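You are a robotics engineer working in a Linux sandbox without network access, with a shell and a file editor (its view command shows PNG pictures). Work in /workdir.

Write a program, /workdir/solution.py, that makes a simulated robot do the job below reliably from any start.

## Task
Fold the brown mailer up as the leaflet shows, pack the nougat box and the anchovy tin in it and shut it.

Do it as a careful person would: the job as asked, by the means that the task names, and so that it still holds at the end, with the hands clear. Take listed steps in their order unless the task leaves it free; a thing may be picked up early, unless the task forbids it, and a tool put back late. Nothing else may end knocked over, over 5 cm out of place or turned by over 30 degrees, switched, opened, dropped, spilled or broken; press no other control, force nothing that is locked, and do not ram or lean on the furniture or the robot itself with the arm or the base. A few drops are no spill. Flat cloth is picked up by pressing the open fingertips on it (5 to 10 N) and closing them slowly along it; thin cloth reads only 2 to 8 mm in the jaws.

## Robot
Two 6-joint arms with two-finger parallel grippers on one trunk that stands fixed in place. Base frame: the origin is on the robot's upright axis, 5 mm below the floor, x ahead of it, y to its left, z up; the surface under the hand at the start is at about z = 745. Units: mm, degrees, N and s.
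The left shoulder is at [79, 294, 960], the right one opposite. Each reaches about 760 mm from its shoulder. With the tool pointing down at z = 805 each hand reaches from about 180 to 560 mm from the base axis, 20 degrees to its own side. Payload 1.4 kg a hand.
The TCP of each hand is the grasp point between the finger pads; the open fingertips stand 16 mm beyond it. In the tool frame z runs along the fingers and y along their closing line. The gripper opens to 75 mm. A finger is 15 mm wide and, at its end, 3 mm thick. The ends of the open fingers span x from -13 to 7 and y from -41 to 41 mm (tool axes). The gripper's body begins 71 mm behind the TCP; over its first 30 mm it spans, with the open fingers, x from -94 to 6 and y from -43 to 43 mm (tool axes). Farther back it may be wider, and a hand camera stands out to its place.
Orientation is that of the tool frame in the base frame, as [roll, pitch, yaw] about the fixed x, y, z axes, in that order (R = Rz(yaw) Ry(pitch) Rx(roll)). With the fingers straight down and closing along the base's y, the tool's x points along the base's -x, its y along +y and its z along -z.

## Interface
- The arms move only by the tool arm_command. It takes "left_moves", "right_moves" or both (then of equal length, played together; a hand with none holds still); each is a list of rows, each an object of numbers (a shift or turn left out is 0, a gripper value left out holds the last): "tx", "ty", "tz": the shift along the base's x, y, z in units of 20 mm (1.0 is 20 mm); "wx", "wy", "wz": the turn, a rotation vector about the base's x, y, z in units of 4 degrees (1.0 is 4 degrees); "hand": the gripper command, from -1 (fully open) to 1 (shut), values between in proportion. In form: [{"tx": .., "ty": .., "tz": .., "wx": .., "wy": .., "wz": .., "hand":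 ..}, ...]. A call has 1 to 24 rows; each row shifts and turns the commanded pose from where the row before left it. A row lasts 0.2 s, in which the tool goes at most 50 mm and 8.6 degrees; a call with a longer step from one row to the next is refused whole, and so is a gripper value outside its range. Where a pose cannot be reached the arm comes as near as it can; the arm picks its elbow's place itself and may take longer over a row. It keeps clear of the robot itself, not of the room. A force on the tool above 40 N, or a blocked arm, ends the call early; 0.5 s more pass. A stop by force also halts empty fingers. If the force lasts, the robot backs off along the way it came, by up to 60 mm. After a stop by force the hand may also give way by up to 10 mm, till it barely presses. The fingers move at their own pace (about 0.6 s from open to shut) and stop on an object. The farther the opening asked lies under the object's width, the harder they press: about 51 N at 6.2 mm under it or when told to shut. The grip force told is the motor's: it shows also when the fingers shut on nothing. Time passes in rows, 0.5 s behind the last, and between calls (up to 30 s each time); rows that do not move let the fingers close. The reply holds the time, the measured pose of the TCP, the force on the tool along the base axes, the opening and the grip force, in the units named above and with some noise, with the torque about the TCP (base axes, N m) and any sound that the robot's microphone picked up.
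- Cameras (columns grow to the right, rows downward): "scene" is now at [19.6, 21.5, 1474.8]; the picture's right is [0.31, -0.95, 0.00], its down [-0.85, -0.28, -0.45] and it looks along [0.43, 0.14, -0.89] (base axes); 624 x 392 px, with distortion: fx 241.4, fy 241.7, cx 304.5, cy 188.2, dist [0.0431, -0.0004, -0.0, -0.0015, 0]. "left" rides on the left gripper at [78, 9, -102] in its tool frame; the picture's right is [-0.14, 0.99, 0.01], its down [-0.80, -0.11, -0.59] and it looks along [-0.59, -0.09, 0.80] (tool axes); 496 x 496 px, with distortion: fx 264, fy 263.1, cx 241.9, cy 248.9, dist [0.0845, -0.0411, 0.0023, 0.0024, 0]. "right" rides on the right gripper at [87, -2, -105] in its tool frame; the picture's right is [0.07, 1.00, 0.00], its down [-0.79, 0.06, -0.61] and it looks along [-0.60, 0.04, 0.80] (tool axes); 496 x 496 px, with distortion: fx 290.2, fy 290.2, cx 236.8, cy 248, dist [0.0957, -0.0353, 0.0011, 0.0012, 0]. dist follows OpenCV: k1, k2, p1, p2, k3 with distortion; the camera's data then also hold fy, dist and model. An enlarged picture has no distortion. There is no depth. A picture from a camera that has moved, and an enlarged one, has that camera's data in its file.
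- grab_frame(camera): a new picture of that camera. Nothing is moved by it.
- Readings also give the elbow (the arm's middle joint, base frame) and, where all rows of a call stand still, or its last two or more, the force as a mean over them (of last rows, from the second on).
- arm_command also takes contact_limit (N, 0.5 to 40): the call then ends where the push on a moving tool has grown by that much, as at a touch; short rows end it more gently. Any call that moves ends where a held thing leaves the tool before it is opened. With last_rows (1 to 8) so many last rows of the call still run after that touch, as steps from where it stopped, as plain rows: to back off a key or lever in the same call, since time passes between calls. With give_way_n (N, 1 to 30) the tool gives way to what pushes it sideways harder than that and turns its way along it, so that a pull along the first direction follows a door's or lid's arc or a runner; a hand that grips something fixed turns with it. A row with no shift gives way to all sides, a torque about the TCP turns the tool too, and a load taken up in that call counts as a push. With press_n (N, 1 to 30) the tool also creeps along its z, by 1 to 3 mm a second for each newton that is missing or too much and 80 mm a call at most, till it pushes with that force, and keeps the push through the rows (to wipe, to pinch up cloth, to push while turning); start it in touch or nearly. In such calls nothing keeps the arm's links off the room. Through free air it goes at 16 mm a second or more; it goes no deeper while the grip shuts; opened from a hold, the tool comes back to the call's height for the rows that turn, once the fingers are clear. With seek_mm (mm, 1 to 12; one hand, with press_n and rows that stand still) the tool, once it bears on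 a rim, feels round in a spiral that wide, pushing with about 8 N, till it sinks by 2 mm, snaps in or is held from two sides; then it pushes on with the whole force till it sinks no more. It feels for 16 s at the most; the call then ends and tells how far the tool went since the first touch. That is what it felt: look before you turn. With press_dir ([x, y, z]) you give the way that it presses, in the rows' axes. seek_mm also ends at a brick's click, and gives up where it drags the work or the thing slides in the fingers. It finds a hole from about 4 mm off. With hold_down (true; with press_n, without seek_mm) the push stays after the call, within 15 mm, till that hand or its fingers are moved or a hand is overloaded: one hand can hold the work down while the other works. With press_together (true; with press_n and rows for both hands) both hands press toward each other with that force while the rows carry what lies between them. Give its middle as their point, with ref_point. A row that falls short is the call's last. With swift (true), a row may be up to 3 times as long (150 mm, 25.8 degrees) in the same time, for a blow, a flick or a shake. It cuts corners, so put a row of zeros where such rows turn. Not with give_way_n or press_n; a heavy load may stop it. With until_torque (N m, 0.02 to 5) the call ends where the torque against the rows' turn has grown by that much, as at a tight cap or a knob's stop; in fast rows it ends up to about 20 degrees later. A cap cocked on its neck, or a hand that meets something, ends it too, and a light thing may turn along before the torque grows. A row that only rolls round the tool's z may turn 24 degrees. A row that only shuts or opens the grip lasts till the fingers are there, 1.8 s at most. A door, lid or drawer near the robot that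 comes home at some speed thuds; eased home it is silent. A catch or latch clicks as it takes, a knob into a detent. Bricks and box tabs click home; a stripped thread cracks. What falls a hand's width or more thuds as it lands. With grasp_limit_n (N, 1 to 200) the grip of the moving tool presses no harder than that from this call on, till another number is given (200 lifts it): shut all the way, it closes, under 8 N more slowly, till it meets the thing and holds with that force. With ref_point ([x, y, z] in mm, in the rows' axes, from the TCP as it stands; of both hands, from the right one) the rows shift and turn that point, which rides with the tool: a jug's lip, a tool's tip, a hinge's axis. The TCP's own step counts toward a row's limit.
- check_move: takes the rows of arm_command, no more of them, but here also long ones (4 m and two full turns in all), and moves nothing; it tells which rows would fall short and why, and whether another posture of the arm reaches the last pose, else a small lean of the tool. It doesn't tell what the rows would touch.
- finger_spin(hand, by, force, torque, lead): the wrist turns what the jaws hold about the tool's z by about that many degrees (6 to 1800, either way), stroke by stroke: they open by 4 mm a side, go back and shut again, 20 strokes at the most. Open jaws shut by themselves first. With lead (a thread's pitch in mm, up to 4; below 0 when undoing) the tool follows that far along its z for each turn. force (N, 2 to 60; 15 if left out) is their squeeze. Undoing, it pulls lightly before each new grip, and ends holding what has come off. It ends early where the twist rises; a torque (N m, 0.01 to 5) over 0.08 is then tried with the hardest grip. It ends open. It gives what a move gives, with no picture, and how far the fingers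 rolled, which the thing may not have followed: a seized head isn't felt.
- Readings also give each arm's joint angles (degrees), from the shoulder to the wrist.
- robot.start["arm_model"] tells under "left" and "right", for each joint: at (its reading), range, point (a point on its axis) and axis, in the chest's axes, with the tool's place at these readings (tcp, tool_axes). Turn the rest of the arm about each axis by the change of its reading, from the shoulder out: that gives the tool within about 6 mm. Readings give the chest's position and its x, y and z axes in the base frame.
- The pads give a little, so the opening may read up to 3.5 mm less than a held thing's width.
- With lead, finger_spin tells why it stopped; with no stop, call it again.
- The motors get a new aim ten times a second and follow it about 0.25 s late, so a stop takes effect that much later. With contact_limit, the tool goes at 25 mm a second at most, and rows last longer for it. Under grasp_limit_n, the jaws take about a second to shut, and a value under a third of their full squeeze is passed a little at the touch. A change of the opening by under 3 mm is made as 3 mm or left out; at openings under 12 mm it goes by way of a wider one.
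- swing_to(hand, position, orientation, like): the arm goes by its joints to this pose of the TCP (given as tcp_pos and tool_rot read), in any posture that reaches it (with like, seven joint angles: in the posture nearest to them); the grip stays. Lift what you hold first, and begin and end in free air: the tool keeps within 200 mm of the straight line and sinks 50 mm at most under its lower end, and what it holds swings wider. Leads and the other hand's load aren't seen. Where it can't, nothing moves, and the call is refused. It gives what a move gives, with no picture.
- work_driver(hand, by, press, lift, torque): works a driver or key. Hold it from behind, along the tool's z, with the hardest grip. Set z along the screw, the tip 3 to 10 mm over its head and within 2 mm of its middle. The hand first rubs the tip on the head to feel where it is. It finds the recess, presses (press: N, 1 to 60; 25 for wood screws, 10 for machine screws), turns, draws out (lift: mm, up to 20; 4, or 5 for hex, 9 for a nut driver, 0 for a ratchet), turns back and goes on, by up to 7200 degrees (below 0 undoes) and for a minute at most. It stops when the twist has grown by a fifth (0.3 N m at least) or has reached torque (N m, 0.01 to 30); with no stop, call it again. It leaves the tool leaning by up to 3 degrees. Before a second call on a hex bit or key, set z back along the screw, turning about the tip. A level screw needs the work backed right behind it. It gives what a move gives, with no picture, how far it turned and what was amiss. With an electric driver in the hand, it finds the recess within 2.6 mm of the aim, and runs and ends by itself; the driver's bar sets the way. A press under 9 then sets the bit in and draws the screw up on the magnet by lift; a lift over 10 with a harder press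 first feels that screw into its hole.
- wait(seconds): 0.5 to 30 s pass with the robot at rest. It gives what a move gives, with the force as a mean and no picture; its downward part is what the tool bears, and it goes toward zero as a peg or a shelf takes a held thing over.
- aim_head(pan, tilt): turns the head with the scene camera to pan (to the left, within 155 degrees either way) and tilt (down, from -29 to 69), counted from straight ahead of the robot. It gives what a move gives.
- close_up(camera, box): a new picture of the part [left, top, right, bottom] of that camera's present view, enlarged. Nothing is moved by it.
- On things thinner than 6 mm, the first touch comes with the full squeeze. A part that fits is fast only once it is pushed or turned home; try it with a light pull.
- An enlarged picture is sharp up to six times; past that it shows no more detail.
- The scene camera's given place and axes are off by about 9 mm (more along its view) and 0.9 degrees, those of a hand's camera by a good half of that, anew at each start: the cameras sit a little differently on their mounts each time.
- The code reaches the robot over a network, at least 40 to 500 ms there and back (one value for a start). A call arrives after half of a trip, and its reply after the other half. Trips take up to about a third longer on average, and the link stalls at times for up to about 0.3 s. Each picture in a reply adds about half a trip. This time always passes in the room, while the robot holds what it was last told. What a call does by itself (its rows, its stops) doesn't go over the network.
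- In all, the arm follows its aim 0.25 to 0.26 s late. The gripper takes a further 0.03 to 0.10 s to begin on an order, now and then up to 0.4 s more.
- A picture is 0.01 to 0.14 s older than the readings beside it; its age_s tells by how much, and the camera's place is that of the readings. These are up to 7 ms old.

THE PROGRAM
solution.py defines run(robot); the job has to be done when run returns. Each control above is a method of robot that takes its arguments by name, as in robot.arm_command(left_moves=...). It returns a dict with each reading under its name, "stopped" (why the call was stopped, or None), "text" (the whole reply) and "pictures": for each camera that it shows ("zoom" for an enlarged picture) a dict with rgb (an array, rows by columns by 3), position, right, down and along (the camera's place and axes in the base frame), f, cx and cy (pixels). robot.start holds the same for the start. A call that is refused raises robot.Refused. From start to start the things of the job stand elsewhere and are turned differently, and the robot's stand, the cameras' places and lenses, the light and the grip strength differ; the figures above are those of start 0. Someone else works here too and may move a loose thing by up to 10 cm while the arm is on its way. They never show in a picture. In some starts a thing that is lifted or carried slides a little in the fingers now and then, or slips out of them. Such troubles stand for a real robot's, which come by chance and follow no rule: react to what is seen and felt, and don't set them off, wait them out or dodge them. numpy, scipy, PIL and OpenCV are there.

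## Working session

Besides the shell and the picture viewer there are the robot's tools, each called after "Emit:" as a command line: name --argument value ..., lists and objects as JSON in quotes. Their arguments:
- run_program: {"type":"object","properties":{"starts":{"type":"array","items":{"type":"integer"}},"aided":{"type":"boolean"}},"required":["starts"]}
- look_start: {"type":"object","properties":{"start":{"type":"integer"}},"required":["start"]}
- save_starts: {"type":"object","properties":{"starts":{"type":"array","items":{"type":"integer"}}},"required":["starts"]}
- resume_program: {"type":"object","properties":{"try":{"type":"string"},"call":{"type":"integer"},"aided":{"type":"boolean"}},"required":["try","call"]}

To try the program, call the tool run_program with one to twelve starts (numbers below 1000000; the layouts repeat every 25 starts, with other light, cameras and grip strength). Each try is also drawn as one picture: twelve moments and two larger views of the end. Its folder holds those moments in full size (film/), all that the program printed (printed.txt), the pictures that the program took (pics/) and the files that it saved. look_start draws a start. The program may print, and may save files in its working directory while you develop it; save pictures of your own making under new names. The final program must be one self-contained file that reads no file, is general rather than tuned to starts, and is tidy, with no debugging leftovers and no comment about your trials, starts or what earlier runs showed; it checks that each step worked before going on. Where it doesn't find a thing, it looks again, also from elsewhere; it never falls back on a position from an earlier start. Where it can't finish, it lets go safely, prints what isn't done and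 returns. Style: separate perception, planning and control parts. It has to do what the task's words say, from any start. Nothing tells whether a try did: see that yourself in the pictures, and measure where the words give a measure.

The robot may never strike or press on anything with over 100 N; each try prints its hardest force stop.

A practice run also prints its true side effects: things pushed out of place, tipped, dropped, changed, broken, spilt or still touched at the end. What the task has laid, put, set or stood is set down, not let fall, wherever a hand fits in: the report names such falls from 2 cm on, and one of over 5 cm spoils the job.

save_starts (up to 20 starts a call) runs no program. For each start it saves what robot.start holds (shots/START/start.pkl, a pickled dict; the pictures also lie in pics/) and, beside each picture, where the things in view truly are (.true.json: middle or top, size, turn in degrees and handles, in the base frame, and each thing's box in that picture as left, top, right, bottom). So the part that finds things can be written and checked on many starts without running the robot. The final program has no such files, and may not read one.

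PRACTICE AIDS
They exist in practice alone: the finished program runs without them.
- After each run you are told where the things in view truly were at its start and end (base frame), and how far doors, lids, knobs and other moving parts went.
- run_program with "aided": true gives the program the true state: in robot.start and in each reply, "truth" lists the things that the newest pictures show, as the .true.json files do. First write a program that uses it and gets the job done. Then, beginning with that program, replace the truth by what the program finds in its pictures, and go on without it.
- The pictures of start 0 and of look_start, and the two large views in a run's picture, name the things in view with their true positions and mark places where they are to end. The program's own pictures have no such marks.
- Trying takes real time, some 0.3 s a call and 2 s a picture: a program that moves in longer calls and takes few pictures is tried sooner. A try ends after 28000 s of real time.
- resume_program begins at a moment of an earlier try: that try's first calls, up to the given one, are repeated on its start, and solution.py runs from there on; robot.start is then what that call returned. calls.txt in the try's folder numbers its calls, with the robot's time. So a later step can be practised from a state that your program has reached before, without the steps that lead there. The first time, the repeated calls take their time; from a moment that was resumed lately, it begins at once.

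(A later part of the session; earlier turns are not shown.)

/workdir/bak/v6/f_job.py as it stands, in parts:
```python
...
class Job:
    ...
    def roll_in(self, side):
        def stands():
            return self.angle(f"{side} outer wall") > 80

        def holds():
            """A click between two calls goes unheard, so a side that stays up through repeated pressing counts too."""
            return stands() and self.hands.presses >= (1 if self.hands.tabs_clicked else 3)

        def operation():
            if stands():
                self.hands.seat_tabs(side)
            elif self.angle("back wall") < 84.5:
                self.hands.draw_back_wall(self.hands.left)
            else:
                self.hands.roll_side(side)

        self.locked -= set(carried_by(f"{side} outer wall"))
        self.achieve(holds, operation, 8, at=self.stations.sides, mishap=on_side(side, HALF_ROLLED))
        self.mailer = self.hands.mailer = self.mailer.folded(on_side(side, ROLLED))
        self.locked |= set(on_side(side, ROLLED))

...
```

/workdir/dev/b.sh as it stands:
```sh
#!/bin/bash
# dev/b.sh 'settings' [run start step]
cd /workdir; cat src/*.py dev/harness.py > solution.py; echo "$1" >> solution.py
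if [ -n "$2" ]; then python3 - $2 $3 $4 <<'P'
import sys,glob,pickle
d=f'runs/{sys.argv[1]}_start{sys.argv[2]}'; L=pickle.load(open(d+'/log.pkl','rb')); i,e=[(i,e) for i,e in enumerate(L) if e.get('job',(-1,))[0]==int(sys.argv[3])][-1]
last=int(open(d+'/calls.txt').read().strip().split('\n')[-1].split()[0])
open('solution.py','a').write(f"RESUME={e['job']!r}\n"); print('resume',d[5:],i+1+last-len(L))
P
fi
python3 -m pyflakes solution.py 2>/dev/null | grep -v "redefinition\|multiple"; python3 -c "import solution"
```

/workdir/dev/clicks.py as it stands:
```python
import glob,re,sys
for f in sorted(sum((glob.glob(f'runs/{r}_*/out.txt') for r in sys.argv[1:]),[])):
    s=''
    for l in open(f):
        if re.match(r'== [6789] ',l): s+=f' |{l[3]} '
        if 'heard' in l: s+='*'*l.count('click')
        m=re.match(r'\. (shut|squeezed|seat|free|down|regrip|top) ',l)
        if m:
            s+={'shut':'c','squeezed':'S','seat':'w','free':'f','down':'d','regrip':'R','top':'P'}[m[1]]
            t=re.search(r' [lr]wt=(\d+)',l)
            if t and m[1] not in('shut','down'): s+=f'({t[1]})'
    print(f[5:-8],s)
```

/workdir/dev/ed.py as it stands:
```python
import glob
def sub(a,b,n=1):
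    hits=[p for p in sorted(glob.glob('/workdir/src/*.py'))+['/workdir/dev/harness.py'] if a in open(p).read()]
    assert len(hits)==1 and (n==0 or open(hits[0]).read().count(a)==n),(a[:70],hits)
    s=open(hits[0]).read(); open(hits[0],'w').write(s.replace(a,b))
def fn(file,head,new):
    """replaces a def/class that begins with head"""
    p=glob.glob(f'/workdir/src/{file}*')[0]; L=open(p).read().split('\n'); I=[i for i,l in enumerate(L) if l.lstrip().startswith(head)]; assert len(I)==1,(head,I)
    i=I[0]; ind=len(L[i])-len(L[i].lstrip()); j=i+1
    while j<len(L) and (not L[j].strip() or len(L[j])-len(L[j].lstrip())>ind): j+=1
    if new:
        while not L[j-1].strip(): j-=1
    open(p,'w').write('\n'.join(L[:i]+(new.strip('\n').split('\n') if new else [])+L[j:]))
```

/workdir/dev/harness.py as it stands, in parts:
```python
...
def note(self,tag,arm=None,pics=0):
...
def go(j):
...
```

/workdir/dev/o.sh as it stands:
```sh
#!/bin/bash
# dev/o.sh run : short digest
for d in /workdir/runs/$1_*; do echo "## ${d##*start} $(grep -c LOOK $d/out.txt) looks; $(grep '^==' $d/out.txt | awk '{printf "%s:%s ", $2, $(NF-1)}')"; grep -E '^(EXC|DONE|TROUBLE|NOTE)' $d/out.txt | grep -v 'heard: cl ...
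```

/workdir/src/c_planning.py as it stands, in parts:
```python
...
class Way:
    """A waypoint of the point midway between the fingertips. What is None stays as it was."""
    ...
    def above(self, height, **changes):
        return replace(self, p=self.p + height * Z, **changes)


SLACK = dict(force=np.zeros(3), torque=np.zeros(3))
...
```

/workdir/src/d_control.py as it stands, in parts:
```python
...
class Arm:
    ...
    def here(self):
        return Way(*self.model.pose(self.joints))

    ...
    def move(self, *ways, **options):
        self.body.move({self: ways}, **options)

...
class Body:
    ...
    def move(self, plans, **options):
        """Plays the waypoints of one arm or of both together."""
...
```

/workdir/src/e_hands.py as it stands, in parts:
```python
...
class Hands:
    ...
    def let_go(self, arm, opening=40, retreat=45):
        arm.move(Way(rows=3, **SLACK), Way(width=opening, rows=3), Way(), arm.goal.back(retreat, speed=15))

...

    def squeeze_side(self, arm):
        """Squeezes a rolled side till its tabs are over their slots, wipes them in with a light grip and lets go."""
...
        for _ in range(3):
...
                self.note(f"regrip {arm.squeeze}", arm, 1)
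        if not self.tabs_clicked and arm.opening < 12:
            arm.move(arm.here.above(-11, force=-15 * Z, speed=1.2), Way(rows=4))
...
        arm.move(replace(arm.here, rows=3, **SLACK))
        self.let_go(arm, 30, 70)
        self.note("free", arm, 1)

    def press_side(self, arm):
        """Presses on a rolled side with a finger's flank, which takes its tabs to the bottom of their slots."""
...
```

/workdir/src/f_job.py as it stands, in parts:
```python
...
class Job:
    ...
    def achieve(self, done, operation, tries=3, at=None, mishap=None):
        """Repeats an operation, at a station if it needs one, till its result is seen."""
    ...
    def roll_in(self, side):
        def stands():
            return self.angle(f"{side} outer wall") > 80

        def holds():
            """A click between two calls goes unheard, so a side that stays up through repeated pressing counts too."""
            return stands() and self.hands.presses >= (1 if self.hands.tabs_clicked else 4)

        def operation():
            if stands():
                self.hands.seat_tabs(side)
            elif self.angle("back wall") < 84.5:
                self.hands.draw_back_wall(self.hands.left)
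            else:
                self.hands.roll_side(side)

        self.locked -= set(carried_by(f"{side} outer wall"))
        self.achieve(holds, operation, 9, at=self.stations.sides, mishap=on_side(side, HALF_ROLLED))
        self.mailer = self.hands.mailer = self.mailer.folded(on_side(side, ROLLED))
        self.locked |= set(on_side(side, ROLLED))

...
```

Emit:
resume_program --try "079_start84" --call 584 --aided true

```text
start 84: the program ran to its end; ended at 1313 s after 111 calls; force stops 0; side effects: parcel right side is still touched; parcel right inner is still touched; parcel left side is still touched; parcel left inner is still touched; picture: runs/080_start84/film.png
truly, at the start (base frame, mm): brown mailer middle [362.0, 42.0, 746.0], turned -78.0 degrees; nougat box middle [373.0, -394.0, 753.0], turned 135.0 degrees; brown mailer inside top [366.0, 43.0, 747.0], turned -78.0 degrees; anchovy tin middle [453.0, 316.0, 755.0], turned -49.0 degrees; brown mailer left outer wall middle [337.0, 164.0, 746.0], turned to -0.0 degrees (shut 90.0, open 0.0); brown mailer left wall top middle [330.0, 197.0, 746.0], turned to 0.0 degrees (shut 90.0, open 0.0); brown mailer right front ear middle [304.0, -86.0, 746.0], turned to -0.0 degrees (shut 90.0, open 0.0); brown mailer left inner wall middle [324.0, 230.0, 746.0], turned to 0.0 degrees (shut 90.0, open 0.0); brown mailer left back ear middle [421.0, 171.0, 746.0], turned to 0.0 degrees (shut 90.0, open 0.0); brown mailer right wall top middle [394.0, -112.0, 746.0], turned to -0.0 degrees (shut 90.0, open 0.0); brown mailer right inner wall middle [401.0, -145.0, 746.0], turned to 0.0 degrees (shut 90.0, open 0.0); brown mailer right outer wall middle [388.0, -79.0, 746.0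], turned to -0.0 degrees (shut 90.0, open 0.0); brown mailer left front ear middle [258.0, 137.0, 746.0], turned to -0.0 degrees (shut 90.0, open 0.0); brown mailer back wall middle [445.0, 60.0, 746.0], turned to -0.0 degrees (shut 90.0, open 0.0); brown mailer left lid wing middle [505.0, 179.0, 746.0], turned to 0.0 degrees (shut 90.0, open 0.0); brown mailer front wall middle [280.0, 25.0, 746.0], turned to 0.0 degrees (shut 90.0, open 0.0)
truly, at the end (base frame, mm): brown mailer middle [409.0, 21.0, 746.0], turned -90.0 degrees; brown mailer inside top [413.0, 21.0, 747.0], turned -90.0 degrees; brown mailer right inner wall middle [410.0, -66.0, 776.0], turned to 86.2 degrees (shut 90.0, open 0.0); brown mailer right outer wall middle [410.0, -72.0, 776.0], turned to 90.0 degrees (shut 90.0, open 0.0); brown mailer left outer wall middle [409.0, 115.0, 776.0], turned to 89.6 degrees (shut 90.0, open 0.0); brown mailer left inner wall middle [409.0, 108.0, 777.0], turned to 94.9 degrees (shut 90.0, open 0.0); brown mailer left front ear middle [378.0, 111.0, 775.0], turned to 89.5 degrees (shut 90.0, open 0.0); brown mailer right front ear middle [379.0, -69.0, 775.0], turned to 89.5 degrees (shut 90.0, open 0.0); brown mailer left wall top middle [409.0, 111.0, 807.0], turned to 85.5 degrees (shut 90.0, open 0.0); brown mailer right wall top middle [410.0, -69.0, 806.0], turned to 94.3 degrees (shut 90.0, open 0.0); brown mailer front wall middle [355.0, 21.0, 776.0], turned to 89.5 degrees (shut 90.0, open 0.0); brown mailer back wall middle [464.0, 21.0, 776.0], turned to 89.4 degrees (shut 90.0, open 0.0); brown mailer right lid wing middle [497.0, -83.0, 848.0], turned to 0.2 degrees (shut 90.0, open 0.0); brown mailer left lid wing middle [497.0, 126.0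, 848.0], turned to 0.4 degrees (shut 90.0, open 0.0); brown mailer lid middle [497.0, 21.0, 847.0], turned to -38.5 degrees (shut 90.0, open 0.0); brown mailer tuck flap middle [548.0, 22.0, 908.0], turned to -2.8 degrees (shut 90.0, open 0.0)
truly, parts that move: brown mailer left outer wall turns from 90 (shut) to 0 (open) degrees: -0 at the start, -0 to 90.4 on the way, 89.6 at the end; brown mailer left wall top turns from 90 (shut) to 0 (open) degrees: 0 at the start, -0.7 to 99.2 on the way, 85.5 at the end; brown mailer right front ear turns from 90 (shut) to 0 (open) degrees: -0 at the start, -75.7 to 146.2 on the way, 89.5 at the end; brown mailer left inner wall turns from 90 (shut) to 0 (open) degrees: 0 at the start, -0.8 to 109.8 on the way, 94.9 at the end; brown mailer left back ear turns from 90 (shut) to 0 (open) degrees: 0 at the start, -74.8 to 146.1 on the way, 89.5 at the end; brown mailer right wall top turns from 90 (shut) to 0 (open) degrees: -0 at the start, -0.1 to 98.7 on the way, 94.3 at the end; brown mailer right inner wall turns from 90 (shut) to 0 (open) degrees: 0 at the start, 0 to 101.9 on the way, 86.2 at the end; brown mailer right outer wall turns from 90 (shut) to 0 (open) degrees: -0 at the start, -0 to 90.4 on the way, 90 at the end
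w8 42>8.7/43 42>8.7/42 42>8.7/42 43*>8.7/43 80.2
o14w8 42>9.1/11 43>9.1/10 43>9.1/12 42>9.1/11 83.5
o14,w8 43>9.1/11 42>9.1/11 43>9.1/12 43>9.1/11 84.6
o16w8.5 43>8.7/34 42>8.7/34 42>8.7/34 43>8.7/34 85.0
w8.5 42>8.7/42 42>8.7/42 42>8.7/42 43>8.7/42 85.0
w7.5 42>8.7/42 42>8.7/42 42>8.7/42 42>8.7/42 85.1
l7x20 42>8.7/42 42>8.7/42 42>8.7/42 42>8.7/42 85.2
l1 42>8.7/43 42>8.7/42 42>8.7/42 42>8.7/43 85.2
l200,l7 43>8.7/42>8.7/42 42>8.7/42>8.7/42 42>8.7/42>8.7/42 42>8.7/42>8.7/42 85.3
o30l7 42>9.1/22 42>9.1/21 43>9.1/21 42>9.1/21 85.4
o15l52,l7 42>8.7/49>9.1/9 42>8.7/50>9.1/10 42>8.7/49>9.1/10 43>8.7/53>9.1/10 85.5
```

```bash
cd /workdir && python3 - <<'E'
exec(open('/workdir/dev/ed.py').read())
fn('e','def squeeze_side','''
    def squeeze_side(self, arm):
        """Squeezes a rolled side till its tabs are over their slots, wipes them in with a light grip and lets go."""
        arm.move(Way(width=15), Way(rows=3), Way(width=0), Way(rows=12), grasp_limit_n=52)
        self.note(f"squeezed {arm.squeeze}", arm, 1)
        arm.move(Way(rows=5), grasp_limit_n=7)
        for _ in range(3):
            if arm.squeeze > 18 and not self.tabs_clicked:  # the gripper has left the small change out
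                arm.move(Way(width=14), Way(rows=3), Way(width=8), Way(rows=7), grasp_limit_n=200)
                self.note(f"regrip {arm.squeeze}", arm, 1)
        if not self.tabs_clicked and arm.opening < 12:
            arm.move(arm.here.above(-11, force=-15 * Z, speed=1.2), Way(rows=4))
            self.note(f"seat {arm.squeeze}", arm, 1)
        arm.move(replace(arm.here, rows=3, **SLACK))
        self.let_go(arm, 30, 70)
        self.note("free", arm, 1)
''')
sub('(1 if self.hands.tabs_clicked else 3)','(1 if self.hands.tabs_clicked else 4)')
sub('self.achieve(holds, operation, 8,','self.achieve(holds, operation, 9,')
E
dev/b.sh 'PICS=False'
```

```text
(no output)
```

Emit:
run_program --starts '[84,99,3011,3114,3215,3318,3420,3521]' --aided true

```text
start 84: the program ran to its end; ended at 1297 s after 673 calls; force stops 1, the hardest at 40 N; side effects: none; picture: runs/081_start84/film.png
truly, at the start (base frame, mm): brown mailer middle [362.0, 42.0, 746.0], turned -78.0 degrees; nougat box middle [373.0, -394.0, 753.0], turned 135.0 degrees; brown mailer inside top [366.0, 43.0, 747.0], turned -78.0 degrees; anchovy tin middle [453.0, 316.0, 755.0], turned -49.0 degrees; brown mailer left outer wall middle [337.0, 164.0, 746.0], turned to -0.0 degrees (shut 90.0, open 0.0); brown mailer left wall top middle [330.0, 197.0, 746.0], turned to 0.0 degrees (shut 90.0, open 0.0); brown mailer right front ear middle [304.0, -86.0, 746.0], turned to -0.0 degrees (shut 90.0, open 0.0); brown mailer left inner wall middle [324.0, 230.0, 746.0], turned to 0.0 degrees (shut 90.0, open 0.0); brown mailer left back ear middle [421.0, 171.0, 746.0], turned to 0.0 degrees (shut 90.0, open 0.0); brown mailer right wall top middle [394.0, -112.0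, 746.0], turned to -0.0 degrees (shut 90.0, open 0.0); brown mailer right inner wall middle [401.0, -145.0, 746.0], turned to 0.0 degrees (shut 90.0, open 0.0); brown mailer right outer wall middle [388.0, -79.0, 746.0], turned to -0.0 degrees (shut 90.0, open 0.0); brown mailer left front ear middle [258.0, 137.0, 746.0], turned to -0.0 degrees (shut 90.0, open 0.0); brown mailer back wall middle [445.0, 60.0, 746.0], turned to -0.0 degrees (shut 90.0, open 0.0); brown mailer left lid wing middle [505.0, 179.0, 746.0], turned to 0.0 degrees (shut 90.0, open 0.0); brown mailer front wall middle [280.0, 25.0, 746.0], turned to 0.0 degrees (shut 90.0, open 0.0)
truly, at the end (base frame, mm): anchovy tin middle [410.0, 6.0, 775.0], turned 1.0 degrees; brown mailer left wall top middle [320.0, 3.0, 807.0], turned to 92.8 degrees (shut 90.0, open 0.0); brown mailer front wall middle [410.0, -50.0, 776.0], turned to 89.2 degrees (shut 90.0, open 0.0); brown mailer tuck flap middle [410.0, -47.0, 775.0], turned to 88.2 degrees (shut 90.0, open 0.0); brown mailer left lid wing middle [328.0, 5.0, 782.0], turned to 91.2 degrees (shut 90.0, open 0.0); brown mailer left outer wall middle [316.0, 3.0, 776.0], turned to 89.6 degrees (shut 90.0, open 0.0); brown mailer left inner wall middle [323.0, 4.0, 776.0], turned to 86.5 degrees (shut 90.0, open 0.0); brown mailer lid middle [410.0, 5.0, 804.0], turned to 91.3 degrees (shut 90.0, open 0.0); steel barrel middle [326.0, 645.0, 793.0], turned -144.0 degrees; brown mailer right front ear middle [500.0, -25.0, 775.0], turned to 89.5 degrees (shut 90.0, open 0.0); brown mailer right wall top middle [500.0, 5.0, 807.0], turned to 92.5 degrees (shut 90.0, open 0.0); brown mailer right lid wing middle [492.0, 6.0, 782.0], turned to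 90.7 degrees (shut 90.0, open 0.0); brown mailer back wall middle [409.0, 58.0, 776.0], turned to 91.2 degrees (shut 90.0, open 0.0); brown mailer right inner wall middle [496.0, 5.0, 776.0], turned to 86.8 degrees (shut 90.0, open 0.0); brown mailer right outer wall middle [503.0, 5.0, 776.0], turned to 89.6 degrees (shut 90.0, open 0.0); mailer leaflet middle [606.0, -433.0, 877.0], turned -107.0 degrees
truly, parts that move: brown mailer left outer wall turns from 90 (shut) to 0 (open) degrees: -0 at the start, -0 to 90.4 on the way, 89.6 at the end; brown mailer left wall top turns from 90 (shut) to 0 (open) degrees: 0 at the start, -1.2 to 99.6 on the way, 92.8 at the end; brown mailer right front ear turns from 90 (shut) to 0 (open) degrees: -0 at the start, -75.4 to 144.7 on the way, 89.5 at the end; brown mailer left inner wall turns from 90 (shut) to 0 (open) degrees: 0 at the start, -1 to 110.8 on the way, 86.5 at the end; brown mailer left back ear turns from 90 (shut) to 0 (open) degrees: 0 at the start, -74 to 146.3 on the way, 89.5 at the end; brown mailer right wall top turns from 90 (shut) to 0 (open) degrees: -0 at the start, -1.5 to 99.6 on the way, 92.5 at the end; brown mailer right inner wall turns from 90 (shut) to 0 (open) degrees: 0 at the start, -1.4 to 105.8 on the way, 86.8 at the end; brown mailer right outer wall turns from 90 (shut) to 0 (open) degrees: -0 at the start, -0 to 90.4 on the way, 89.6 at the end

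start 99: the program ran to its end; ended at 1431 s after 635 calls; force stops 0; side effects: none; picture: runs/081_start99/film.png
truly, at the start (base frame, mm): brown mailer middle [464.0, 58.0, 735.0], turned -61.0 degrees; nougat box middle [554.0, 356.0, 742.0], turned 30.0 degrees; brown mailer inside top [468.0, 60.0, 736.0], turned -61.0 degrees; anchovy tin middle [545.0, -338.0, 743.0], turned -48.0 degrees; brown mailer right front ear middle [446.0, -81.0, 735.0], turned to -0.0 degrees (shut 90.0, open 0.0); brown mailer front wall middle [391.0, 18.0, 735.0], turned to 0.0 degrees (shut 90.0, open 0.0); steel barrel middle [253.0, 708.0, 781.0], turned -41.0 degrees; brown mailer right outer wall middle [524.0, -51.0, 735.0], turned to -0.0 degrees (shut 90.0, open 0.0); brown mailer left front ear middle [337.0, 118.0, 735.0], turned to -0.0 degrees (shut 90.0, open 0.0); brown mailer right wall top middle [540.0, -80.0, 735.0], turned to 0.0 degrees (shut 90.0, open 0.0); brown mailer right inner wall middle [556.0, -109.0, 735.0], turned to 0.0 degrees (shut 90.0, open 0.0); brown mailer left outer wall middle [405.0, 167.0, 735.0], turned to -0.0 degrees (shut 90.0, open 0.0); brown mailer left inner wall middle [372.0, 226.0, 735.0], turned to 0.0 degrees (shut 90.0, open 0.0); brown mailer right back ear middle [592.0, -2.0, 735.0], turned to -0.0 degrees (shut 90.0, open 0.0); brown mailer back wall middle [539.0, 99.0, 735.0], turned to -0.0 degrees (shut 90.0, open 0.0); brown mailer left wall top middle [388.0, 197.0, 735.0], turned to 0.0 degrees (shut 90.0, open 0.0)
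truly, at the end (base frame, mm): nougat box middle [419.0, 2.0, 745.0], turned 0.0 degrees; brown mailer left wall top middle [326.0, 1.0, 796.0], turned to 92.8 degrees (shut 90.0, open 0.0); brown mailer front wall middle [416.0, -53.0, 765.0], turned to 89.4 degrees (shut 90.0, open 0.0); brown mailer tuck flap middle [416.0, -50.0, 764.0], turned to 88.1 degrees (shut 90.0, open 0.0); brown mailer left lid wing middle [335.0, 2.0, 771.0], turned to 90.1 degrees (shut 90.0, open 0.0); brown mailer left outer wall middle [323.0, 1.0, 766.0], turned to 89.6 degrees (shut 90.0, open 0.0); brown mailer left inner wall middle [330.0, 1.0, 766.0], turned to 86.5 degrees (shut 90.0, open 0.0); brown mailer lid middle [417.0, 1.0, 794.0], turned to 91.5 degrees (shut 90.0, open 0.0); brown mailer right front ear middle [507.0, -30.0, 764.0], turned to 89.5 degrees (shut 90.0, open 0.0); brown mailer right wall top middle [507.0, 0.0, 796.0], turned to 92.7 degrees (shut 90.0, open 0.0); brown mailer right lid wing middle [498.0, 2.0, 771.0], turned to 90.9 degrees (shut 90.0, open 0.0); brown mailer back wall middle [417.0, 54.0, 766.0], turned to 91.1 degrees (shut 90.0, open 0.0); brown mailer right inner wall middle [503.0, 0.0, 766.0], turned to 86.7 degrees (shut 90.0, open 0.0); brown mailer right outer wall middle [510.0, 0.0, 766.0], turned to 89.6 degrees (shut 90.0, open 0.0); steel barrel middle [253.0, 708.0, 781.0], turned -41.0 degrees
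truly, parts that move: brown mailer right front ear turns from 90 (shut) to 0 (open) degrees: -0 at the start, -76 to 146.9 on the way, 89.5 at the end; brown mailer front wall turns from 90 (shut) to 0 (open) degrees: 0 at the start, 0 to 160.3 on the way, 89.4 at the end; brown mailer right outer wall turns from 90 (shut) to 0 (open) degrees: -0 at the start, -0 to 90.4 on the way, 89.6 at the end; brown mailer left front ear turns from 90 (shut) to 0 (open) degrees: -0 at the start, -76 to 145.3 on the way, 89.5 at the end; brown mailer right wall top turns from 90 (shut) to 0 (open) degrees: 0 at the start, 0 to 99.6 on the way, 92.7 at the end; brown mailer right inner wall turns from 90 (shut) to 0 (open) degrees: 0 at the start, 0 to 111.4 on the way, 86.7 at the end; brown mailer left outer wall turns from 90 (shut) to 0 (open) degrees: -0 at the start, -0.1 to 90.4 on the way, 89.6 at the end; brown mailer left inner wall turns from 90 (shut) to 0 (open) degrees: 0 at the start, -0.9 to 106.7 on the way, 86.5 at the end

start 3011: the program ran to its end; ended at 1433 s after 687 calls; force stops 0; side effects: none; picture: runs/081_start3011/film.png
truly, at the start (base frame, mm): brown mailer middle [428.0, -39.0, 740.0], turned -106.0 degrees; nougat box middle [328.0, -423.0, 747.0], turned 108.0 degrees; brown mailer inside top [432.0, -40.0, 742.0], turned -106.0 degrees; anchovy tin middle [599.0, 254.0, 749.0], turned 134.0 degrees; brown mailer right front ear middle [318.0, -126.0, 740.0], turned to -0.0 degrees (shut 90.0, open 0.0); brown mailer right wall top middle [386.0, -191.0, 740.0], turned to 0.0 degrees (shut 90.0, open 0.0); brown mailer right inner wall middle [377.0, -223.0, 740.0], turned to 0.0 degrees (shut 90.0, open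 0.0); brown mailer right outer wall middle [395.0, -158.0, 740.0], turned to -0.0 degrees (shut 90.0, open 0.0); piston middle [393.0, 679.0, 762.0], turned -108.0 degrees; brown mailer front wall middle [347.0, -16.0, 740.0], turned to 0.0 degrees (shut 90.0, open 0.0); brown mailer right back ear middle [478.0, -170.0, 740.0], turned to -0.0 degrees (shut 90.0, open 0.0); steel barrel middle [522.0, 717.0, 789.0], turned -110.0 degrees; brown mailer back wall middle [510.0, -61.0, 740.0], turned to -0.0 degrees (shut 90.0, open 0.0); brown mailer right lid wing middle [562.0, -184.0, 740.0], turned to 0.0 degrees (shut 90.0, open 0.0); brown mailer left front ear middle [378.0, 93.0, 740.0], turned to -0.0 degrees (shut 90.0, open 0.0); brown mailer left outer wall middle [461.0, 81.0, 740.0], turned to -0.0 degrees (shut 90.0, open 0.0)
truly, at the end (base frame, mm): anchovy tin middle [406.0, -2.0, 769.0], turned -180.0 degrees; brown mailer left wall top middle [321.0, 0.0, 801.0], turned to 92.7 degrees (shut 90.0, open 0.0); brown mailer front wall middle [410.0, -56.0, 771.0], turned to 89.3 degrees (shut 90.0, open 0.0); brown mailer tuck flap middle [410.0, -53.0, 770.0], turned to 88.1 degrees (shut 90.0, open 0.0); brown mailer left lid wing middle [329.0, 1.0, 777.0], turned to 90.0 degrees (shut 90.0, open 0.0); brown mailer left outer wall middle [318.0, 0.0, 771.0], turned to 89.6 degrees (shut 90.0, open 0.0); brown mailer left inner wall middle [325.0, 0.0, 771.0], turned to 86.6 degrees (shut 90.0, open 0.0); brown mailer lid middle [411.0, -1.0, 799.0], turned to 91.4 degrees (shut 90.0, open 0.0); brown mailer right front ear middle [501.0, -33.0, 770.0], turned to 89.5 degrees (shut 90.0, open 0.0); brown mailer right wall top middle [501.0, -2.0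, 801.0], turned to 92.3 degrees (shut 90.0, open 0.0); brown mailer right lid wing middle [493.0, -1.0, 777.0], turned to 89.9 degrees (shut 90.0, open 0.0); brown mailer right inner wall middle [497.0, -2.0, 771.0], turned to 87.0 degrees (shut 90.0, open 0.0); brown mailer back wall middle [412.0, 52.0, 771.0], turned to 91.1 degrees (shut 90.0, open 0.0); brown mailer right outer wall middle [505.0, -2.0, 771.0], turned to 89.6 degrees (shut 90.0, open 0.0); piston middle [393.0, 679.0, 762.0], turned -108.0 degrees; mailer leaflet middle [621.0, -482.0, 872.0], turned -118.0 degrees
truly, parts that move: brown mailer right front ear turns from 90 (shut) to 0 (open) degrees: -0 at the start, -72.2 to 148.3 on the way, 89.5 at the end; brown mailer right wall top turns from 90 (shut) to 0 (open) degrees: 0 at the start, -1 to 99.4 on the way, 92.3 at the end; brown mailer right inner wall turns from 90 (shut) to 0 (open) degrees: 0 at the start, -1.1 to 107.7 on the way, 87 at the end; brown mailer right outer wall turns from 90 (shut) to 0 (open) degrees: -0 at the start, -0 to 90.4 on the way, 89.6 at the end; brown mailer front wall turns from 90 (shut) to 0 (open) degrees: 0 at the start, 0 to 159.1 on the way, 89.3 at the end; brown mailer right back ear turns from 90 (shut) to 0 (open) degrees: -0 at the start, -76.3 to 146.3 on the way, 89.5 at the end; brown mailer back wall turns from 90 (shut) to 0 (open) degrees: -0 at the start, -0.3 to 160.5 on the way, 91.1 at the end; brown mailer right lid wing turns from 90 (shut) to 0 (open) degrees: 0 at the start, 0 to 154.7 on the way, 89.9 at the end

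start 3114: the program ran to its end; ended at 1386 s after 671 calls; force stops 0; side effects: none; picture: runs/081_start3114/film.png
truly, at the start (base frame, mm): brown mailer middle [476.0, 1.0, 742.0], turned -70.0 degrees; nougat box middle [548.0, -389.0, 749.0], turned -104.0 degrees; brown mailer inside top [480.0, 3.0, 744.0], turned -70.0 degrees; anchovy tin middle [548.0, 339.0, 751.0], turned 141.0 degrees; brown mailer right front ear middle [437.0, -134.0, 742.0], turned to -0.0 degrees (shut 90.0, open 0.0); brown mailer front wall middle [397.0, -28.0, 742.0], turned to 0.0 degrees (shut 90.0, open 0.0); brown mailer right outer wall middle [519.0, -115.0, 742.0], turned to -0.0 degrees (shut 90.0, open 0.0); brown mailer left front ear middle [359.0, 79.0, 742.0], turned to -0.0 degrees (shut 90.0, open 0.0); brown mailer right wall top middle [530.0, -147.0, 742.0], turned to -0.0 degrees (shut 90.0, open 0.0); brown mailer right inner wall middle [542.0, -178.0, 742.0], turned to 0.0 degrees (shut 90.0, open 0.0); piston middle [275.0, 730.0, 765.0], turned -140.0 degrees; steel barrel middle [341.0, 778.0, 788.0], turned -40.0 degrees; brown mailer left outer wall middle [433.0, 118.0, 742.0], turned to -0.0 degrees (shut 90.0, open 0.0); brown mailer right back ear middle [593.0, -77.0, 742.0], turned to -0.0 degrees (shut 90.0, open 0.0); brown mailer back wall middle [555.0, 30.0, 742.0], turned to -0.0 degrees (shut 90.0, open 0.0); brown mailer left wall top middle [421.0, 149.0, 742.0], turned to 0.0 degrees (shut 90.0, open 0.0)
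truly, at the end (base frame, mm): anchovy tin middle [422.0, 5.0, 771.0], turned 180.0 degrees; brown mailer left wall top middle [332.0, 5.0, 803.0], turned to 92.9 degrees (shut 90.0, open 0.0); brown mailer front wall middle [421.0, -50.0, 773.0], turned to 89.2 degrees (shut 90.0, open 0.0); brown mailer tuck flap middle [421.0, -47.0, 772.0], turned to 88.2 degrees (shut 90.0, open 0.0); brown mailer left lid wing middle [341.0, 6.0, 779.0], turned to 91.9 degrees (shut 90.0, open 0.0); brown mailer left outer wall middle [328.0, 5.0, 773.0], turned to 89.6 degrees (shut 90.0, open 0.0); brown mailer left inner wall middle [335.0, 5.0, 773.0], turned to 86.5 degrees (shut 90.0, open 0.0); brown mailer lid middle [422.0, 4.0, 801.0], turned to 91.3 degrees (shut 90.0, open 0.0); brown mailer right front ear middle [512.0, -28.0, 772.0], turned to 89.5 degrees (shut 90.0, open 0.0); brown mailer back wall middle [422.0, 57.0, 773.0], turned to 91.2 degrees (shut 90.0, open 0.0); brown mailer right wall top middle [512.0, 3.0, 803.0], turned to 92.1 degrees (shut 90.0, open 0.0); brown mailer right lid wing middle [501.0, 4.0, 779.0], turned to 95.9 degrees (shut 90.0, open 0.0); brown mailer right inner wall middle [508.0, 3.0, 773.0], turned to 87.2 degrees (shut 90.0, open 0.0); brown mailer right outer wall middle [515.0, 3.0, 773.0], turned to 89.6 degrees (shut 90.0, open 0.0); piston middle [275.0, 730.0, 765.0], turned -140.0 degrees
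truly, parts that move: brown mailer right front ear turns from 90 (shut) to 0 (open) degrees: -0 at the start, -78.1 to 145.6 on the way, 89.5 at the end; brown mailer front wall turns from 90 (shut) to 0 (open) degrees: 0 at the start, 0 to 160.9 on the way, 89.2 at the end; brown mailer right outer wall turns from 90 (shut) to 0 (open) degrees: -0 at the start, -0.1 to 90.4 on the way, 89.6 at the end; brown mailer left front ear turns from 90 (shut) to 0 (open) degrees: -0 at the start, -78.1 to 146 on the way, 89.5 at the end; brown mailer right wall top turns from 90 (shut) to 0 (open) degrees: -0 at the start, -0 to 99.6 on the way, 92.1 at the end; brown mailer right inner wall turns from 90 (shut) to 0 (open) degrees: 0 at the start, 0 to 109.5 on the way, 87.2 at the end; brown mailer left outer wall turns from 90 (shut) to 0 (open) degrees: -0 at the start, -0.1 to 90.4 on the way, 89.6 at the end; brown mailer right back ear turns from 90 (shut) to 0 (open) degrees: -0 at the start, -75.3 to 148.7 on the way, 89.5 at the end

start 3215: the program ran to its end; ended at 1328 s after 645 calls; force stops 0; side effects: none; picture: runs/081_start3215/film.png
truly, at the start (base frame, mm): brown mailer middle [458.0, -8.0, 744.0], turned 35.0 degrees; nougat box middle [466.0, 341.0, 751.0], turned -27.0 degrees; brown mailer inside top [456.0, -5.0, 746.0], turned 35.0 degrees; anchovy tin middle [422.0, -328.0, 753.0], turned -137.0 degrees; brown mailer tuck flap middle [316.0, 194.0, 744.0], turned to -0.0 degrees (shut 90.0, open 0.0); brown mailer lid middle [362.0, 129.0, 744.0], turned to -0.0 degrees (shut 90.0, open 0.0); brown mailer right lid wing middle [447.0, 189.0, 744.0], turned to 0.0 degrees (shut 90.0, open 0.0); brown mailer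 left inner wall middle [302.0, -118.0, 744.0], turned to 0.0 degrees (shut 90.0, open 0.0); brown mailer left wall top middle [329.0, -99.0, 744.0], turned to 0.0 degrees (shut 90.0, open 0.0); brown mailer back wall middle [410.0, 61.0, 744.0], turned to -0.0 degrees (shut 90.0, open 0.0); brown mailer left lid wing middle [276.0, 69.0, 744.0], turned to 0.0 degrees (shut 90.0, open 0.0); brown mailer left outer wall middle [357.0, -79.0, 744.0], turned to -0.0 degrees (shut 90.0, open 0.0); brown mailer left front ear middle [413.0, -141.0, 744.0], turned to -0.0 degrees (shut 90.0, open 0.0); brown mailer right back ear middle [503.0, 125.0, 744.0], turned to 0.0 degrees (shut 90.0, open 0.0); brown mailer left back ear middle [318.0, -5.0, 744.0], turned to 0.0 degrees (shut 90.0, open 0.0); brown mailer right outer wall middle [560.0, 63.0, 744.0], turned to -0.0 degrees (shut 90.0, open 0.0)
truly, at the end (base frame, mm): nougat box middle [401.0, 8.0, 754.0], turned 0.0 degrees; brown mailer left front ear middle [312.0, -24.0, 774.0], turned to 89.5 degrees (shut 90.0, open 0.0); brown mailer left wall top middle [312.0, 7.0, 805.0], turned to 92.7 degrees (shut 90.0, open 0.0); brown mailer front wall middle [402.0, -47.0, 774.0], turned to 89.3 degrees (shut 90.0, open 0.0); brown mailer tuck flap middle [402.0, -44.0, 773.0], turned to 88.2 degrees (shut 90.0, open 0.0); brown mailer left lid wing middle [321.0, 8.0, 780.0], turned to 91.5 degrees (shut 90.0, open 0.0); brown mailer left outer wall middle [309.0, 7.0, 775.0], turned to 89.6 degrees (shut 90.0, open 0.0); brown mailer left inner wall middle [316.0, 7.0, 775.0], turned to 86.6 degrees (shut 90.0, open 0.0); brown mailer lid middle [402.0, 7.0, 803.0], turned to 91.4 degrees (shut 90.0, open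 0.0); brown mailer right front ear middle [493.0, -23.0, 774.0], turned to 89.5 degrees (shut 90.0, open 0.0); brown mailer right wall top middle [493.0, 7.0, 805.0], turned to 92.7 degrees (shut 90.0, open 0.0); brown mailer back wall middle [402.0, 60.0, 775.0], turned to 91.1 degrees (shut 90.0, open 0.0); brown mailer right lid wing middle [484.0, 8.0, 780.0], turned to 90.6 degrees (shut 90.0, open 0.0); brown mailer right inner wall middle [489.0, 7.0, 775.0], turned to 86.6 degrees (shut 90.0, open 0.0); brown mailer right outer wall middle [496.0, 7.0, 775.0], turned to 89.6 degrees (shut 90.0, open 0.0); steel barrel middle [380.0, 701.0, 788.0], turned -122.0 degrees
truly, parts that move: brown mailer tuck flap turns from 90 (shut) to 0 (open) degrees: -0 at the start, -11.7 to 117.2 on the way, 88.2 at the end; brown mailer lid turns from 90 (shut) to 0 (open) degrees: -0 at the start, -98.8 to 91.4 on the way, 91.4 at the end; brown mailer right lid wing turns from 90 (shut) to 0 (open) degrees: 0 at the start, 0 to 156.2 on the way, 90.6 at the end; brown mailer left inner wall turns from 90 (shut) to 0 (open) degrees: 0 at the start, 0 to 108.8 on the way, 86.6 at the end; brown mailer left wall top turns from 90 (shut) to 0 (open) degrees: 0 at the start, 0 to 99.7 on the way, 92.7 at the end; brown mailer back wall turns from 90 (shut) to 0 (open) degrees: -0 at the start, -0 to 160.5 on the way, 91.1 at the end; brown mailer left lid wing turns from 90 (shut) to 0 (open) degrees: 0 at the start, -0.7 to 157.9 on the way, 91.5 at the end; brown mailer left outer wall turns from 90 (shut) to 0 (open) degrees: -0 at the start, -0 to 90.4 on the way, 89.6 at the end

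start 3318: the program ran to its end; ended at 1418 s after 664 calls; force stops 0; side effects: none; picture: runs/081_start3318/film.png
truly, at the start (base frame, mm): brown mailer middle [464.0, 137.0, 747.0], turned -78.0 degrees; nougat box middle [536.0, 508.0, 754.0], turned 24.0 degrees; brown mailer inside top [468.0, 138.0, 749.0], turned -78.0 degrees; anchovy tin middle [457.0, -228.0, 756.0], turned -164.0 degrees; steel barrel middle [365.0, 768.0, 795.0], turned -85.0 degrees; piston middle [286.0, 803.0, 772.0], turned -51.0 degrees; brown mailer left inner wall middle [425.0, 324.0, 747.0], turned to 0.0 degrees (shut 90.0, open 0.0); brown mailer left wall top middle [432.0, 291.0, 747.0], turned to 0.0 degrees (shut 90.0, open 0.0); brown mailer left front ear middle [359.0, 231.0, 747.0], turned to -0.0 degrees (shut 90.0, open 0.0); brown mailer left outer wall middle [439.0, 258.0, 747.0], turned to -0.0 degrees (shut 90.0, open 0.0)
truly, at the end (base frame, mm): nougat box middle [450.0, 9.0, 757.0], turned 0.0 degrees; brown mailer left wall top middle [358.0, 9.0, 808.0], turned to 92.8 degrees (shut 90.0, open 0.0); brown mailer front wall middle [448.0, -46.0, 778.0], turned to 89.3 degrees (shut 90.0, open 0.0); brown mailer tuck flap middle [448.0, -43.0, 777.0], turned to 88.1 degrees (shut 90.0, open 0.0); brown mailer left outer wall middle [355.0, 9.0, 778.0], turned to 89.6 degrees (shut 90.0, open 0.0); brown mailer left lid wing middle [367.0, 10.0, 784.0], turned to 91.3 degrees (shut 90.0, open 0.0); brown mailer left inner wall middle [362.0, 9.0, 778.0], turned to 86.5 degrees (shut 90.0, open 0.0); brown mailer lid middle [448.0, 9.0, 806.0], turned to 91.4 degrees (shut 90.0, open 0.0); brown mailer back wall middle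 [448.0, 62.0, 778.0], turned to 91.1 degrees (shut 90.0, open 0.0); brown mailer right front ear middle [538.0, -22.0, 777.0], turned to 89.5 degrees (shut 90.0, open 0.0); brown mailer right wall top middle [538.0, 8.0, 808.0], turned to 92.8 degrees (shut 90.0, open 0.0); brown mailer right lid wing middle [529.0, 9.0, 784.0], turned to 91.7 degrees (shut 90.0, open 0.0); brown mailer right inner wall middle [535.0, 8.0, 778.0], turned to 86.6 degrees (shut 90.0, open 0.0); brown mailer right outer wall middle [542.0, 8.0, 778.0], turned to 89.6 degrees (shut 90.0, open 0.0)
truly, parts that move: brown mailer left inner wall turns from 90 (shut) to 0 (open) degrees: 0 at the start, -1.1 to 105.6 on the way, 86.5 at the end; brown mailer left wall top turns from 90 (shut) to 0 (open) degrees: 0 at the start, -1.1 to 99.6 on the way, 92.8 at the end; brown mailer left front ear turns from 90 (shut) to 0 (open) degrees: -0 at the start, -75.2 to 146.4 on the way, 89.5 at the end; brown mailer left outer wall turns from 90 (shut) to 0 (open) degrees: -0 at the start, -0 to 90.4 on the way, 89.6 at the end; brown mailer front wall turns from 90 (shut) to 0 (open) degrees: 0 at the start, 0 to 160.1 on the way, 89.3 at the end; brown mailer left back ear turns from 90 (shut) to 0 (open) degrees: 0 at the start, -74 to 148.8 on the way, 89.5 at the end; brown mailer back wall turns from 90 (shut) to 0 (open) degrees: -0 at the start, -0 to 159.7 on the way, 91.1 at the end; brown mailer right front ear turns from 90 (shut) to 0 (open) degrees: -0 at the start, -75.2 to 148.6 on the way, 89.5 at the end

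start 3420: the program ran to its end; ended at 1299 s after 663 calls; force stops 0; side effects: none; picture: runs/081_start3420/film.png
truly, at the start (base frame, mm): brown mailer middle [393.0, 163.0, 732.0], turned -97.0 degrees; nougat box middle [301.0, 420.0, 739.0], turned -162.0 degrees; brown mailer inside top [396.0, 162.0, 733.0], turned -97.0 degrees; anchovy tin middle [385.0, -281.0, 740.0], turned -42.0 degrees; brown mailer left front ear middle [324.0, 286.0, 732.0], turned to -0.0 degrees (shut 90.0, open 0.0); brown mailer front wall middle [309.0, 173.0, 732.0], turned to 0.0 degrees (shut 90.0, open 0.0); brown mailer left outer wall middle [408.0, 286.0, 732.0], turned to -0.0 degrees (shut 90.0, open 0.0); brown mailer left wall top middle [412.0, 319.0, 732.0], turned to 0.0 degrees (shut 90.0, open 0.0); brown mailer left inner wall middle [416.0, 352.0, 732.0], turned to 0.0 degrees (shut 90.0, open 0.0); brown mailer left back ear middle [489.0, 265.0, 732.0], turned to 0.0 degrees (shut 90.0, open 0.0); brown mailer right front ear middle [296.0, 60.0, 732.0], turned to -0.0 degrees (shut 90.0, open 0.0); brown mailer back wall middle [477.0, 152.0, 732.0], turned to -0.0 degrees (shut 90.0, open 0.0); brown mailer right outer wall middle [377.0, 40.0, 732.0], turned to -0.0 degrees (shut 90.0, open 0.0); brown mailer right wall top middle [373.0, 6.0, 732.0], turned to 0.0 degrees (shut 90.0, open 0.0); brown mailer right back ear middle [461.0, 40.0, 732.0], turned to -0.0 degrees (shut 90.0, open 0.0); brown mailer left lid wing middle [572.0, 246.0, 732.0], turned to 0.0 degrees (shut 90.0, open 0.0)
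truly, at the end (base frame, mm): nougat box middle [414.0, 17.0, 742.0], turned -177.0 degrees; brown mailer left wall top middle [323.0, 12.0, 793.0], turned to 92.8 degrees (shut 90.0, open 0.0); brown mailer front wall middle [416.0, -38.0, 762.0], turned to 89.3 degrees (shut 90.0, open 0.0); brown mailer tuck flap middle [416.0, -35.0, 761.0], turned to 88.1 degrees (shut 90.0, open 0.0); brown mailer left lid wing middle [332.0, 14.0, 768.0], turned to 91.1 degrees (shut 90.0, open 0.0); brown mailer left outer wall middle [320.0, 12.0, 763.0], turned to 89.6 degrees (shut 90.0, open 0.0); brown mailer left inner wall middle [327.0, 12.0, 763.0], turned to 86.5 degrees (shut 90.0, open 0.0); brown mailer lid middle [413.0, 17.0, 791.0], turned to 91.4 degrees (shut 90.0, open 0.0); brown mailer back wall middle [411.0, 70.0, 763.0], turned to 91.1 degrees (shut 90.0, open 0.0); brown mailer right front ear middle [505.0, -10.0, 761.0], turned to 89.5 degrees (shut 90.0, open 0.0); brown mailer right wall top middle [503.0, 20.0, 793.0], turned to 92.7 degrees (shut 90.0, open 0.0); brown mailer right lid wing middle [495.0, 21.0, 768.0], turned to 89.0 degrees (shut 90.0, open 0.0); brown mailer right inner wall middle [499.0, 20.0, 763.0], turned to 86.6 degrees (shut 90.0, open 0.0); brown mailer right outer wall middle [507.0, 21.0, 763.0], turned to 89.6 degrees (shut 90.0, open 0.0); mailer leaflet middle [669.0, -228.0, 863.0], turned -95.0 degrees
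truly, parts that move: brown mailer left front ear turns from 90 (shut) to 0 (open) degrees: -0 at the start, -73.3 to 145.5 on the way, 89.5 at the end; brown mailer front wall turns from 90 (shut) to 0 (open) degrees: 0 at the start, 0 to 159.5 on the way, 89.3 at the end; brown mailer left outer wall turns from 90 (shut) to 0 (open) degrees: -0 at the start, -0 to 90.7 on the way, 89.6 at the end; brown mailer left wall top turns from 90 (shut) to 0 (open) degrees: 0 at the start, -0.8 to 99.5 on the way, 92.8 at the end; brown mailer left inner wall turns from 90 (shut) to 0 (open) degrees: 0 at the start, -0.9 to 104.6 on the way, 86.5 at the end; brown mailer left back ear turns from 90 (shut) to 0 (open) degrees: 0 at the start, -74.1 to 145.6 on the way, 89.5 at the end; brown mailer right front ear turns from 90 (shut) to 0 (open) degrees: -0 at the start, -73.3 to 146.9 on the way, 89.5 at the end; brown mailer back wall turns from 90 (shut) to 0 (open) degrees: -0 at the start, -0 to 159.8 on the way, 91.1 at the end

start 3521: the program ran to its end; ended at 1383 s after 690 calls; force stops 2, the hardest at 40 N; side effects: none; picture: runs/081_start3521/film.png
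truly, at the start (base frame, mm): brown mailer middle [471.0, 66.0, 737.0], turned -92.0 degrees; nougat box middle [374.0, -313.0, 744.0], turned -148.0 degrees; brown mailer inside top [475.0, 66.0, 738.0], turned -92.0 degrees; anchovy tin middle [517.0, 358.0, 746.0], turned -162.0 degrees; brown mailer right front ear middle [383.0, -44.0, 737.0], turned to -0.0 degrees (shut 90.0, open 0.0); brown mailer right wall top middle [464.0, -91.0, 737.0], turned to 0.0 degrees (shut 90.0, open 0.0); brown mailer right outer wall middle [465.0, -57.0, 737.0], turned to -0.0 degrees (shut 90.0, open 0.0); brown mailer right inner wall middle [462.0, -125.0, 737.0], turned to 0.0 degrees (shut 90.0, open 0.0); brown mailer front wall middle [387.0, 70.0, 737.0], turned to 0.0 degrees (shut 90.0, open 0.0); brown mailer right back ear middle [549.0, -51.0, 737.0], turned to -0.0 degrees (shut 90.0, open 0.0); brown mailer left front ear middle [393.0, 184.0, 737.0], turned to -0.0 degrees (shut 90.0, open 0.0); brown mailer back wall middle [555.0, 63.0, 737.0], turned to -0.0 degrees (shut 90.0, open 0.0); brown mailer left outer wall middle [476.0, 190.0, 737.0], turned to -0.0 degrees (shut 90.0, open 0.0); brown mailer right lid wing middle [634.0, -45.0, 737.0], turned to 0.0 degrees (shut 90.0, open 0.0); steel barrel middle [350.0, 786.0, 780.0], turned -107.0 degrees; brown mailer left wall top middle [478.0, 224.0, 737.0], turned to 0.0 degrees (shut 90.0, open 0.0)
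truly, at the end (base frame, mm): anchovy tin middle [421.0, 8.0, 766.0], turned -180.0 degrees; brown mailer left front ear middle [329.0, -24.0, 766.0], turned to 89.5 degrees (shut 90.0, open 0.0); brown mailer left wall top middle [329.0, 7.0, 798.0], turned to 92.8 degrees (shut 90.0, open 0.0); brown mailer front wall middle [419.0, -47.0, 767.0], turned to 89.2 degrees (shut 90.0, open 0.0); brown mailer tuck flap middle [419.0, -44.0, 766.0], turned to 88.2 degrees (shut 90.0, open 0.0); brown mailer left lid wing middle [338.0, 8.0, 773.0], turned to 91.6 degrees (shut 90.0, open 0.0); brown mailer left outer wall middle [326.0, 7.0, 768.0], turned to 89.6 degrees (shut 90.0, open 0.0); brown mailer left inner wall middle [333.0, 7.0, 767.0], turned to 86.5 degrees (shut 90.0, open 0.0); brown mailer lid middle [419.0, 7.0, 795.0], turned to 91.3 degrees (shut 90.0, open 0.0); brown mailer right front ear middle [509.0, -23.0, 766.0], turned to 89.5 degrees (shut 90.0, open 0.0); brown mailer right wall top middle [509.0, 7.0, 798.0], turned to 92.3 degrees (shut 90.0, open 0.0); brown mailer back wall middle [419.0, 60.0, 767.0], turned to 91.2 degrees (shut 90.0, open 0.0); brown mailer right lid wing middle [499.0, 8.0, 773.0], turned to 94.9 degrees (shut 90.0, open 0.0); brown mailer right inner wall middle [505.0, 7.0, 768.0], turned to 87.1 degrees (shut 90.0, open 0.0); brown mailer right outer wall middle [513.0, 7.0, 768.0], turned to 89.6 degrees (shut 90.0, open 0.0); mailer leaflet middle [658.0, -317.0, 868.0], turned -109.0 degrees
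truly, parts that move: brown mailer right front ear turns from 90 (shut) to 0 (open) degrees: -0 at the start, -75.8 to 146.4 on the way, 89.5 at the end; brown mailer right wall top turns from 90 (shut) to 0 (open) degrees: 0 at the start, -1.5 to 97.3 on the way, 92.3 at the end; brown mailer right outer wall turns from 90 (shut) to 0 (open) degrees: -0 at the start, -0 to 90.4 on the way, 89.6 at the end; brown mailer right inner wall turns from 90 (shut) to 0 (open) degrees: 0 at the start, -1.5 to 111.3 on the way, 87.1 at the end; brown mailer front wall turns from 90 (shut) to 0 (open) degrees: 0 at the start, 0 to 160.3 on the way, 89.2 at the end; brown mailer right back ear turns from 90 (shut) to 0 (open) degrees: -0 at the start, -72.9 to 151.7 on the way, 89.5 at the end; brown mailer left front ear turns from 90 (shut) to 0 (open) degrees: -0 at the start, -75.8 to 146.7 on the way, 89.5 at the end; brown mailer back wall turns from 90 (shut) to 0 (open) degrees: -0 at the start, -0 to 159.4 on the way, 91.2 at the end
```

```bash
cd /workdir && python3 dev/clicks.py 081; dev/o.sh 081 20 | grep -v "left the tool\|forearm" | cut -c1-150
```

```text
081_start3011  |6 dcS**wfP |7 dcS**wfP |8  |9 
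081_start3114  |6 dcS**wfP |7 d**cSfP |8  |9 
081_start3215  |6 d**cSfP |7 dcS**wfP |8  |9 
081_start3318  |6 d**cSfP |7 dcS**wfP |8  |9 
081_start3420  |6 dcS**wfP |7 dcS**wfP |8  |9 
081_start3521  |6 dcS**wfP |7 dcS**wfP |8  |9 
081_start84  |6 dcS**wfP |7 dcSR**wfP |8  |9 
081_start99  |6 dcS**wfP |7 dcS**wfP |8  |9 
## 3011 25 looks; 0:t0 1:t138 2:t254 3:t386 4:t506 5:t651 6:t869 7:t998 8:t1099 9:t1179 10:t1245 11:t1308 12:t1368 
DONE
## 3114 24 looks; 0:t0 1:t139 2:t200 3:t297 4:t475 5:t621 6:t836 7:t960 8:t1058 9:t1138 10:t1204 11:t1262 12:t1322 
DONE
## 3215 24 looks; 0:t0 1:t133 2:t240 3:t303 4:t418 5:t555 6:t763 7:t889 8:t1007 9:t1085 10:t1147 11:t1205 12:t1265 
DONE
## 3318 24 looks; 0:t0 1:t141 2:t257 3:t359 4:t480 5:t633 6:t856 7:t982 8:t1082 9:t1163 10:t1229 11:t1296 12:t1353 
DONE
## 3420 24 looks; 0:t0 1:t126 2:t228 3:t322 4:t435 5:t572 6:t773 7:t892 8:t986 9:t1063 10:t1126 11:t1186 12:t1238 
DONE
## 3521 25 looks; 0:t0 1:t130 2:t235 3:t325 4:t447 5:t637 6:t842 7:t966 8:t1065 9:t1143 10:t1205 11:t1258 12:t1320 
NOTE 221 ['stopped in row 18 (left hand): the force on the tool passed its limit at 40 N '] ['achieve', 'pry_up']
TROUBLE a move was cut short: stopped in row 18 (left hand): the force on the tool passed its limi
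TROUBLE a move was cut short: stopped in row 2 (right hand): the force on the tool passed its limi
DONE
## 84 25 looks; 0:t0 1:t125 2:t224 3:t306 4:t453 5:t586 6:t777 7:t891 8:t987 9:t1063 10:t1125 11:t1182 12:t1237 
NOTE 231 ['stopped in row 4 (left hand): the force on the tool passed its limit at 40 N '] ['achieve', 'pry_up']
TROUBLE a move was cut short: stopped in row 4 (left hand): the force on the tool passed its limit
DONE
## 99 23 looks; 0:t0 1:t152 2:t219 3:t316 4:t441 5:t595 6:t832 7:t969 8:t1078 9:t1163 10:t1232 11:t1302 12:t1363 
DONE
```

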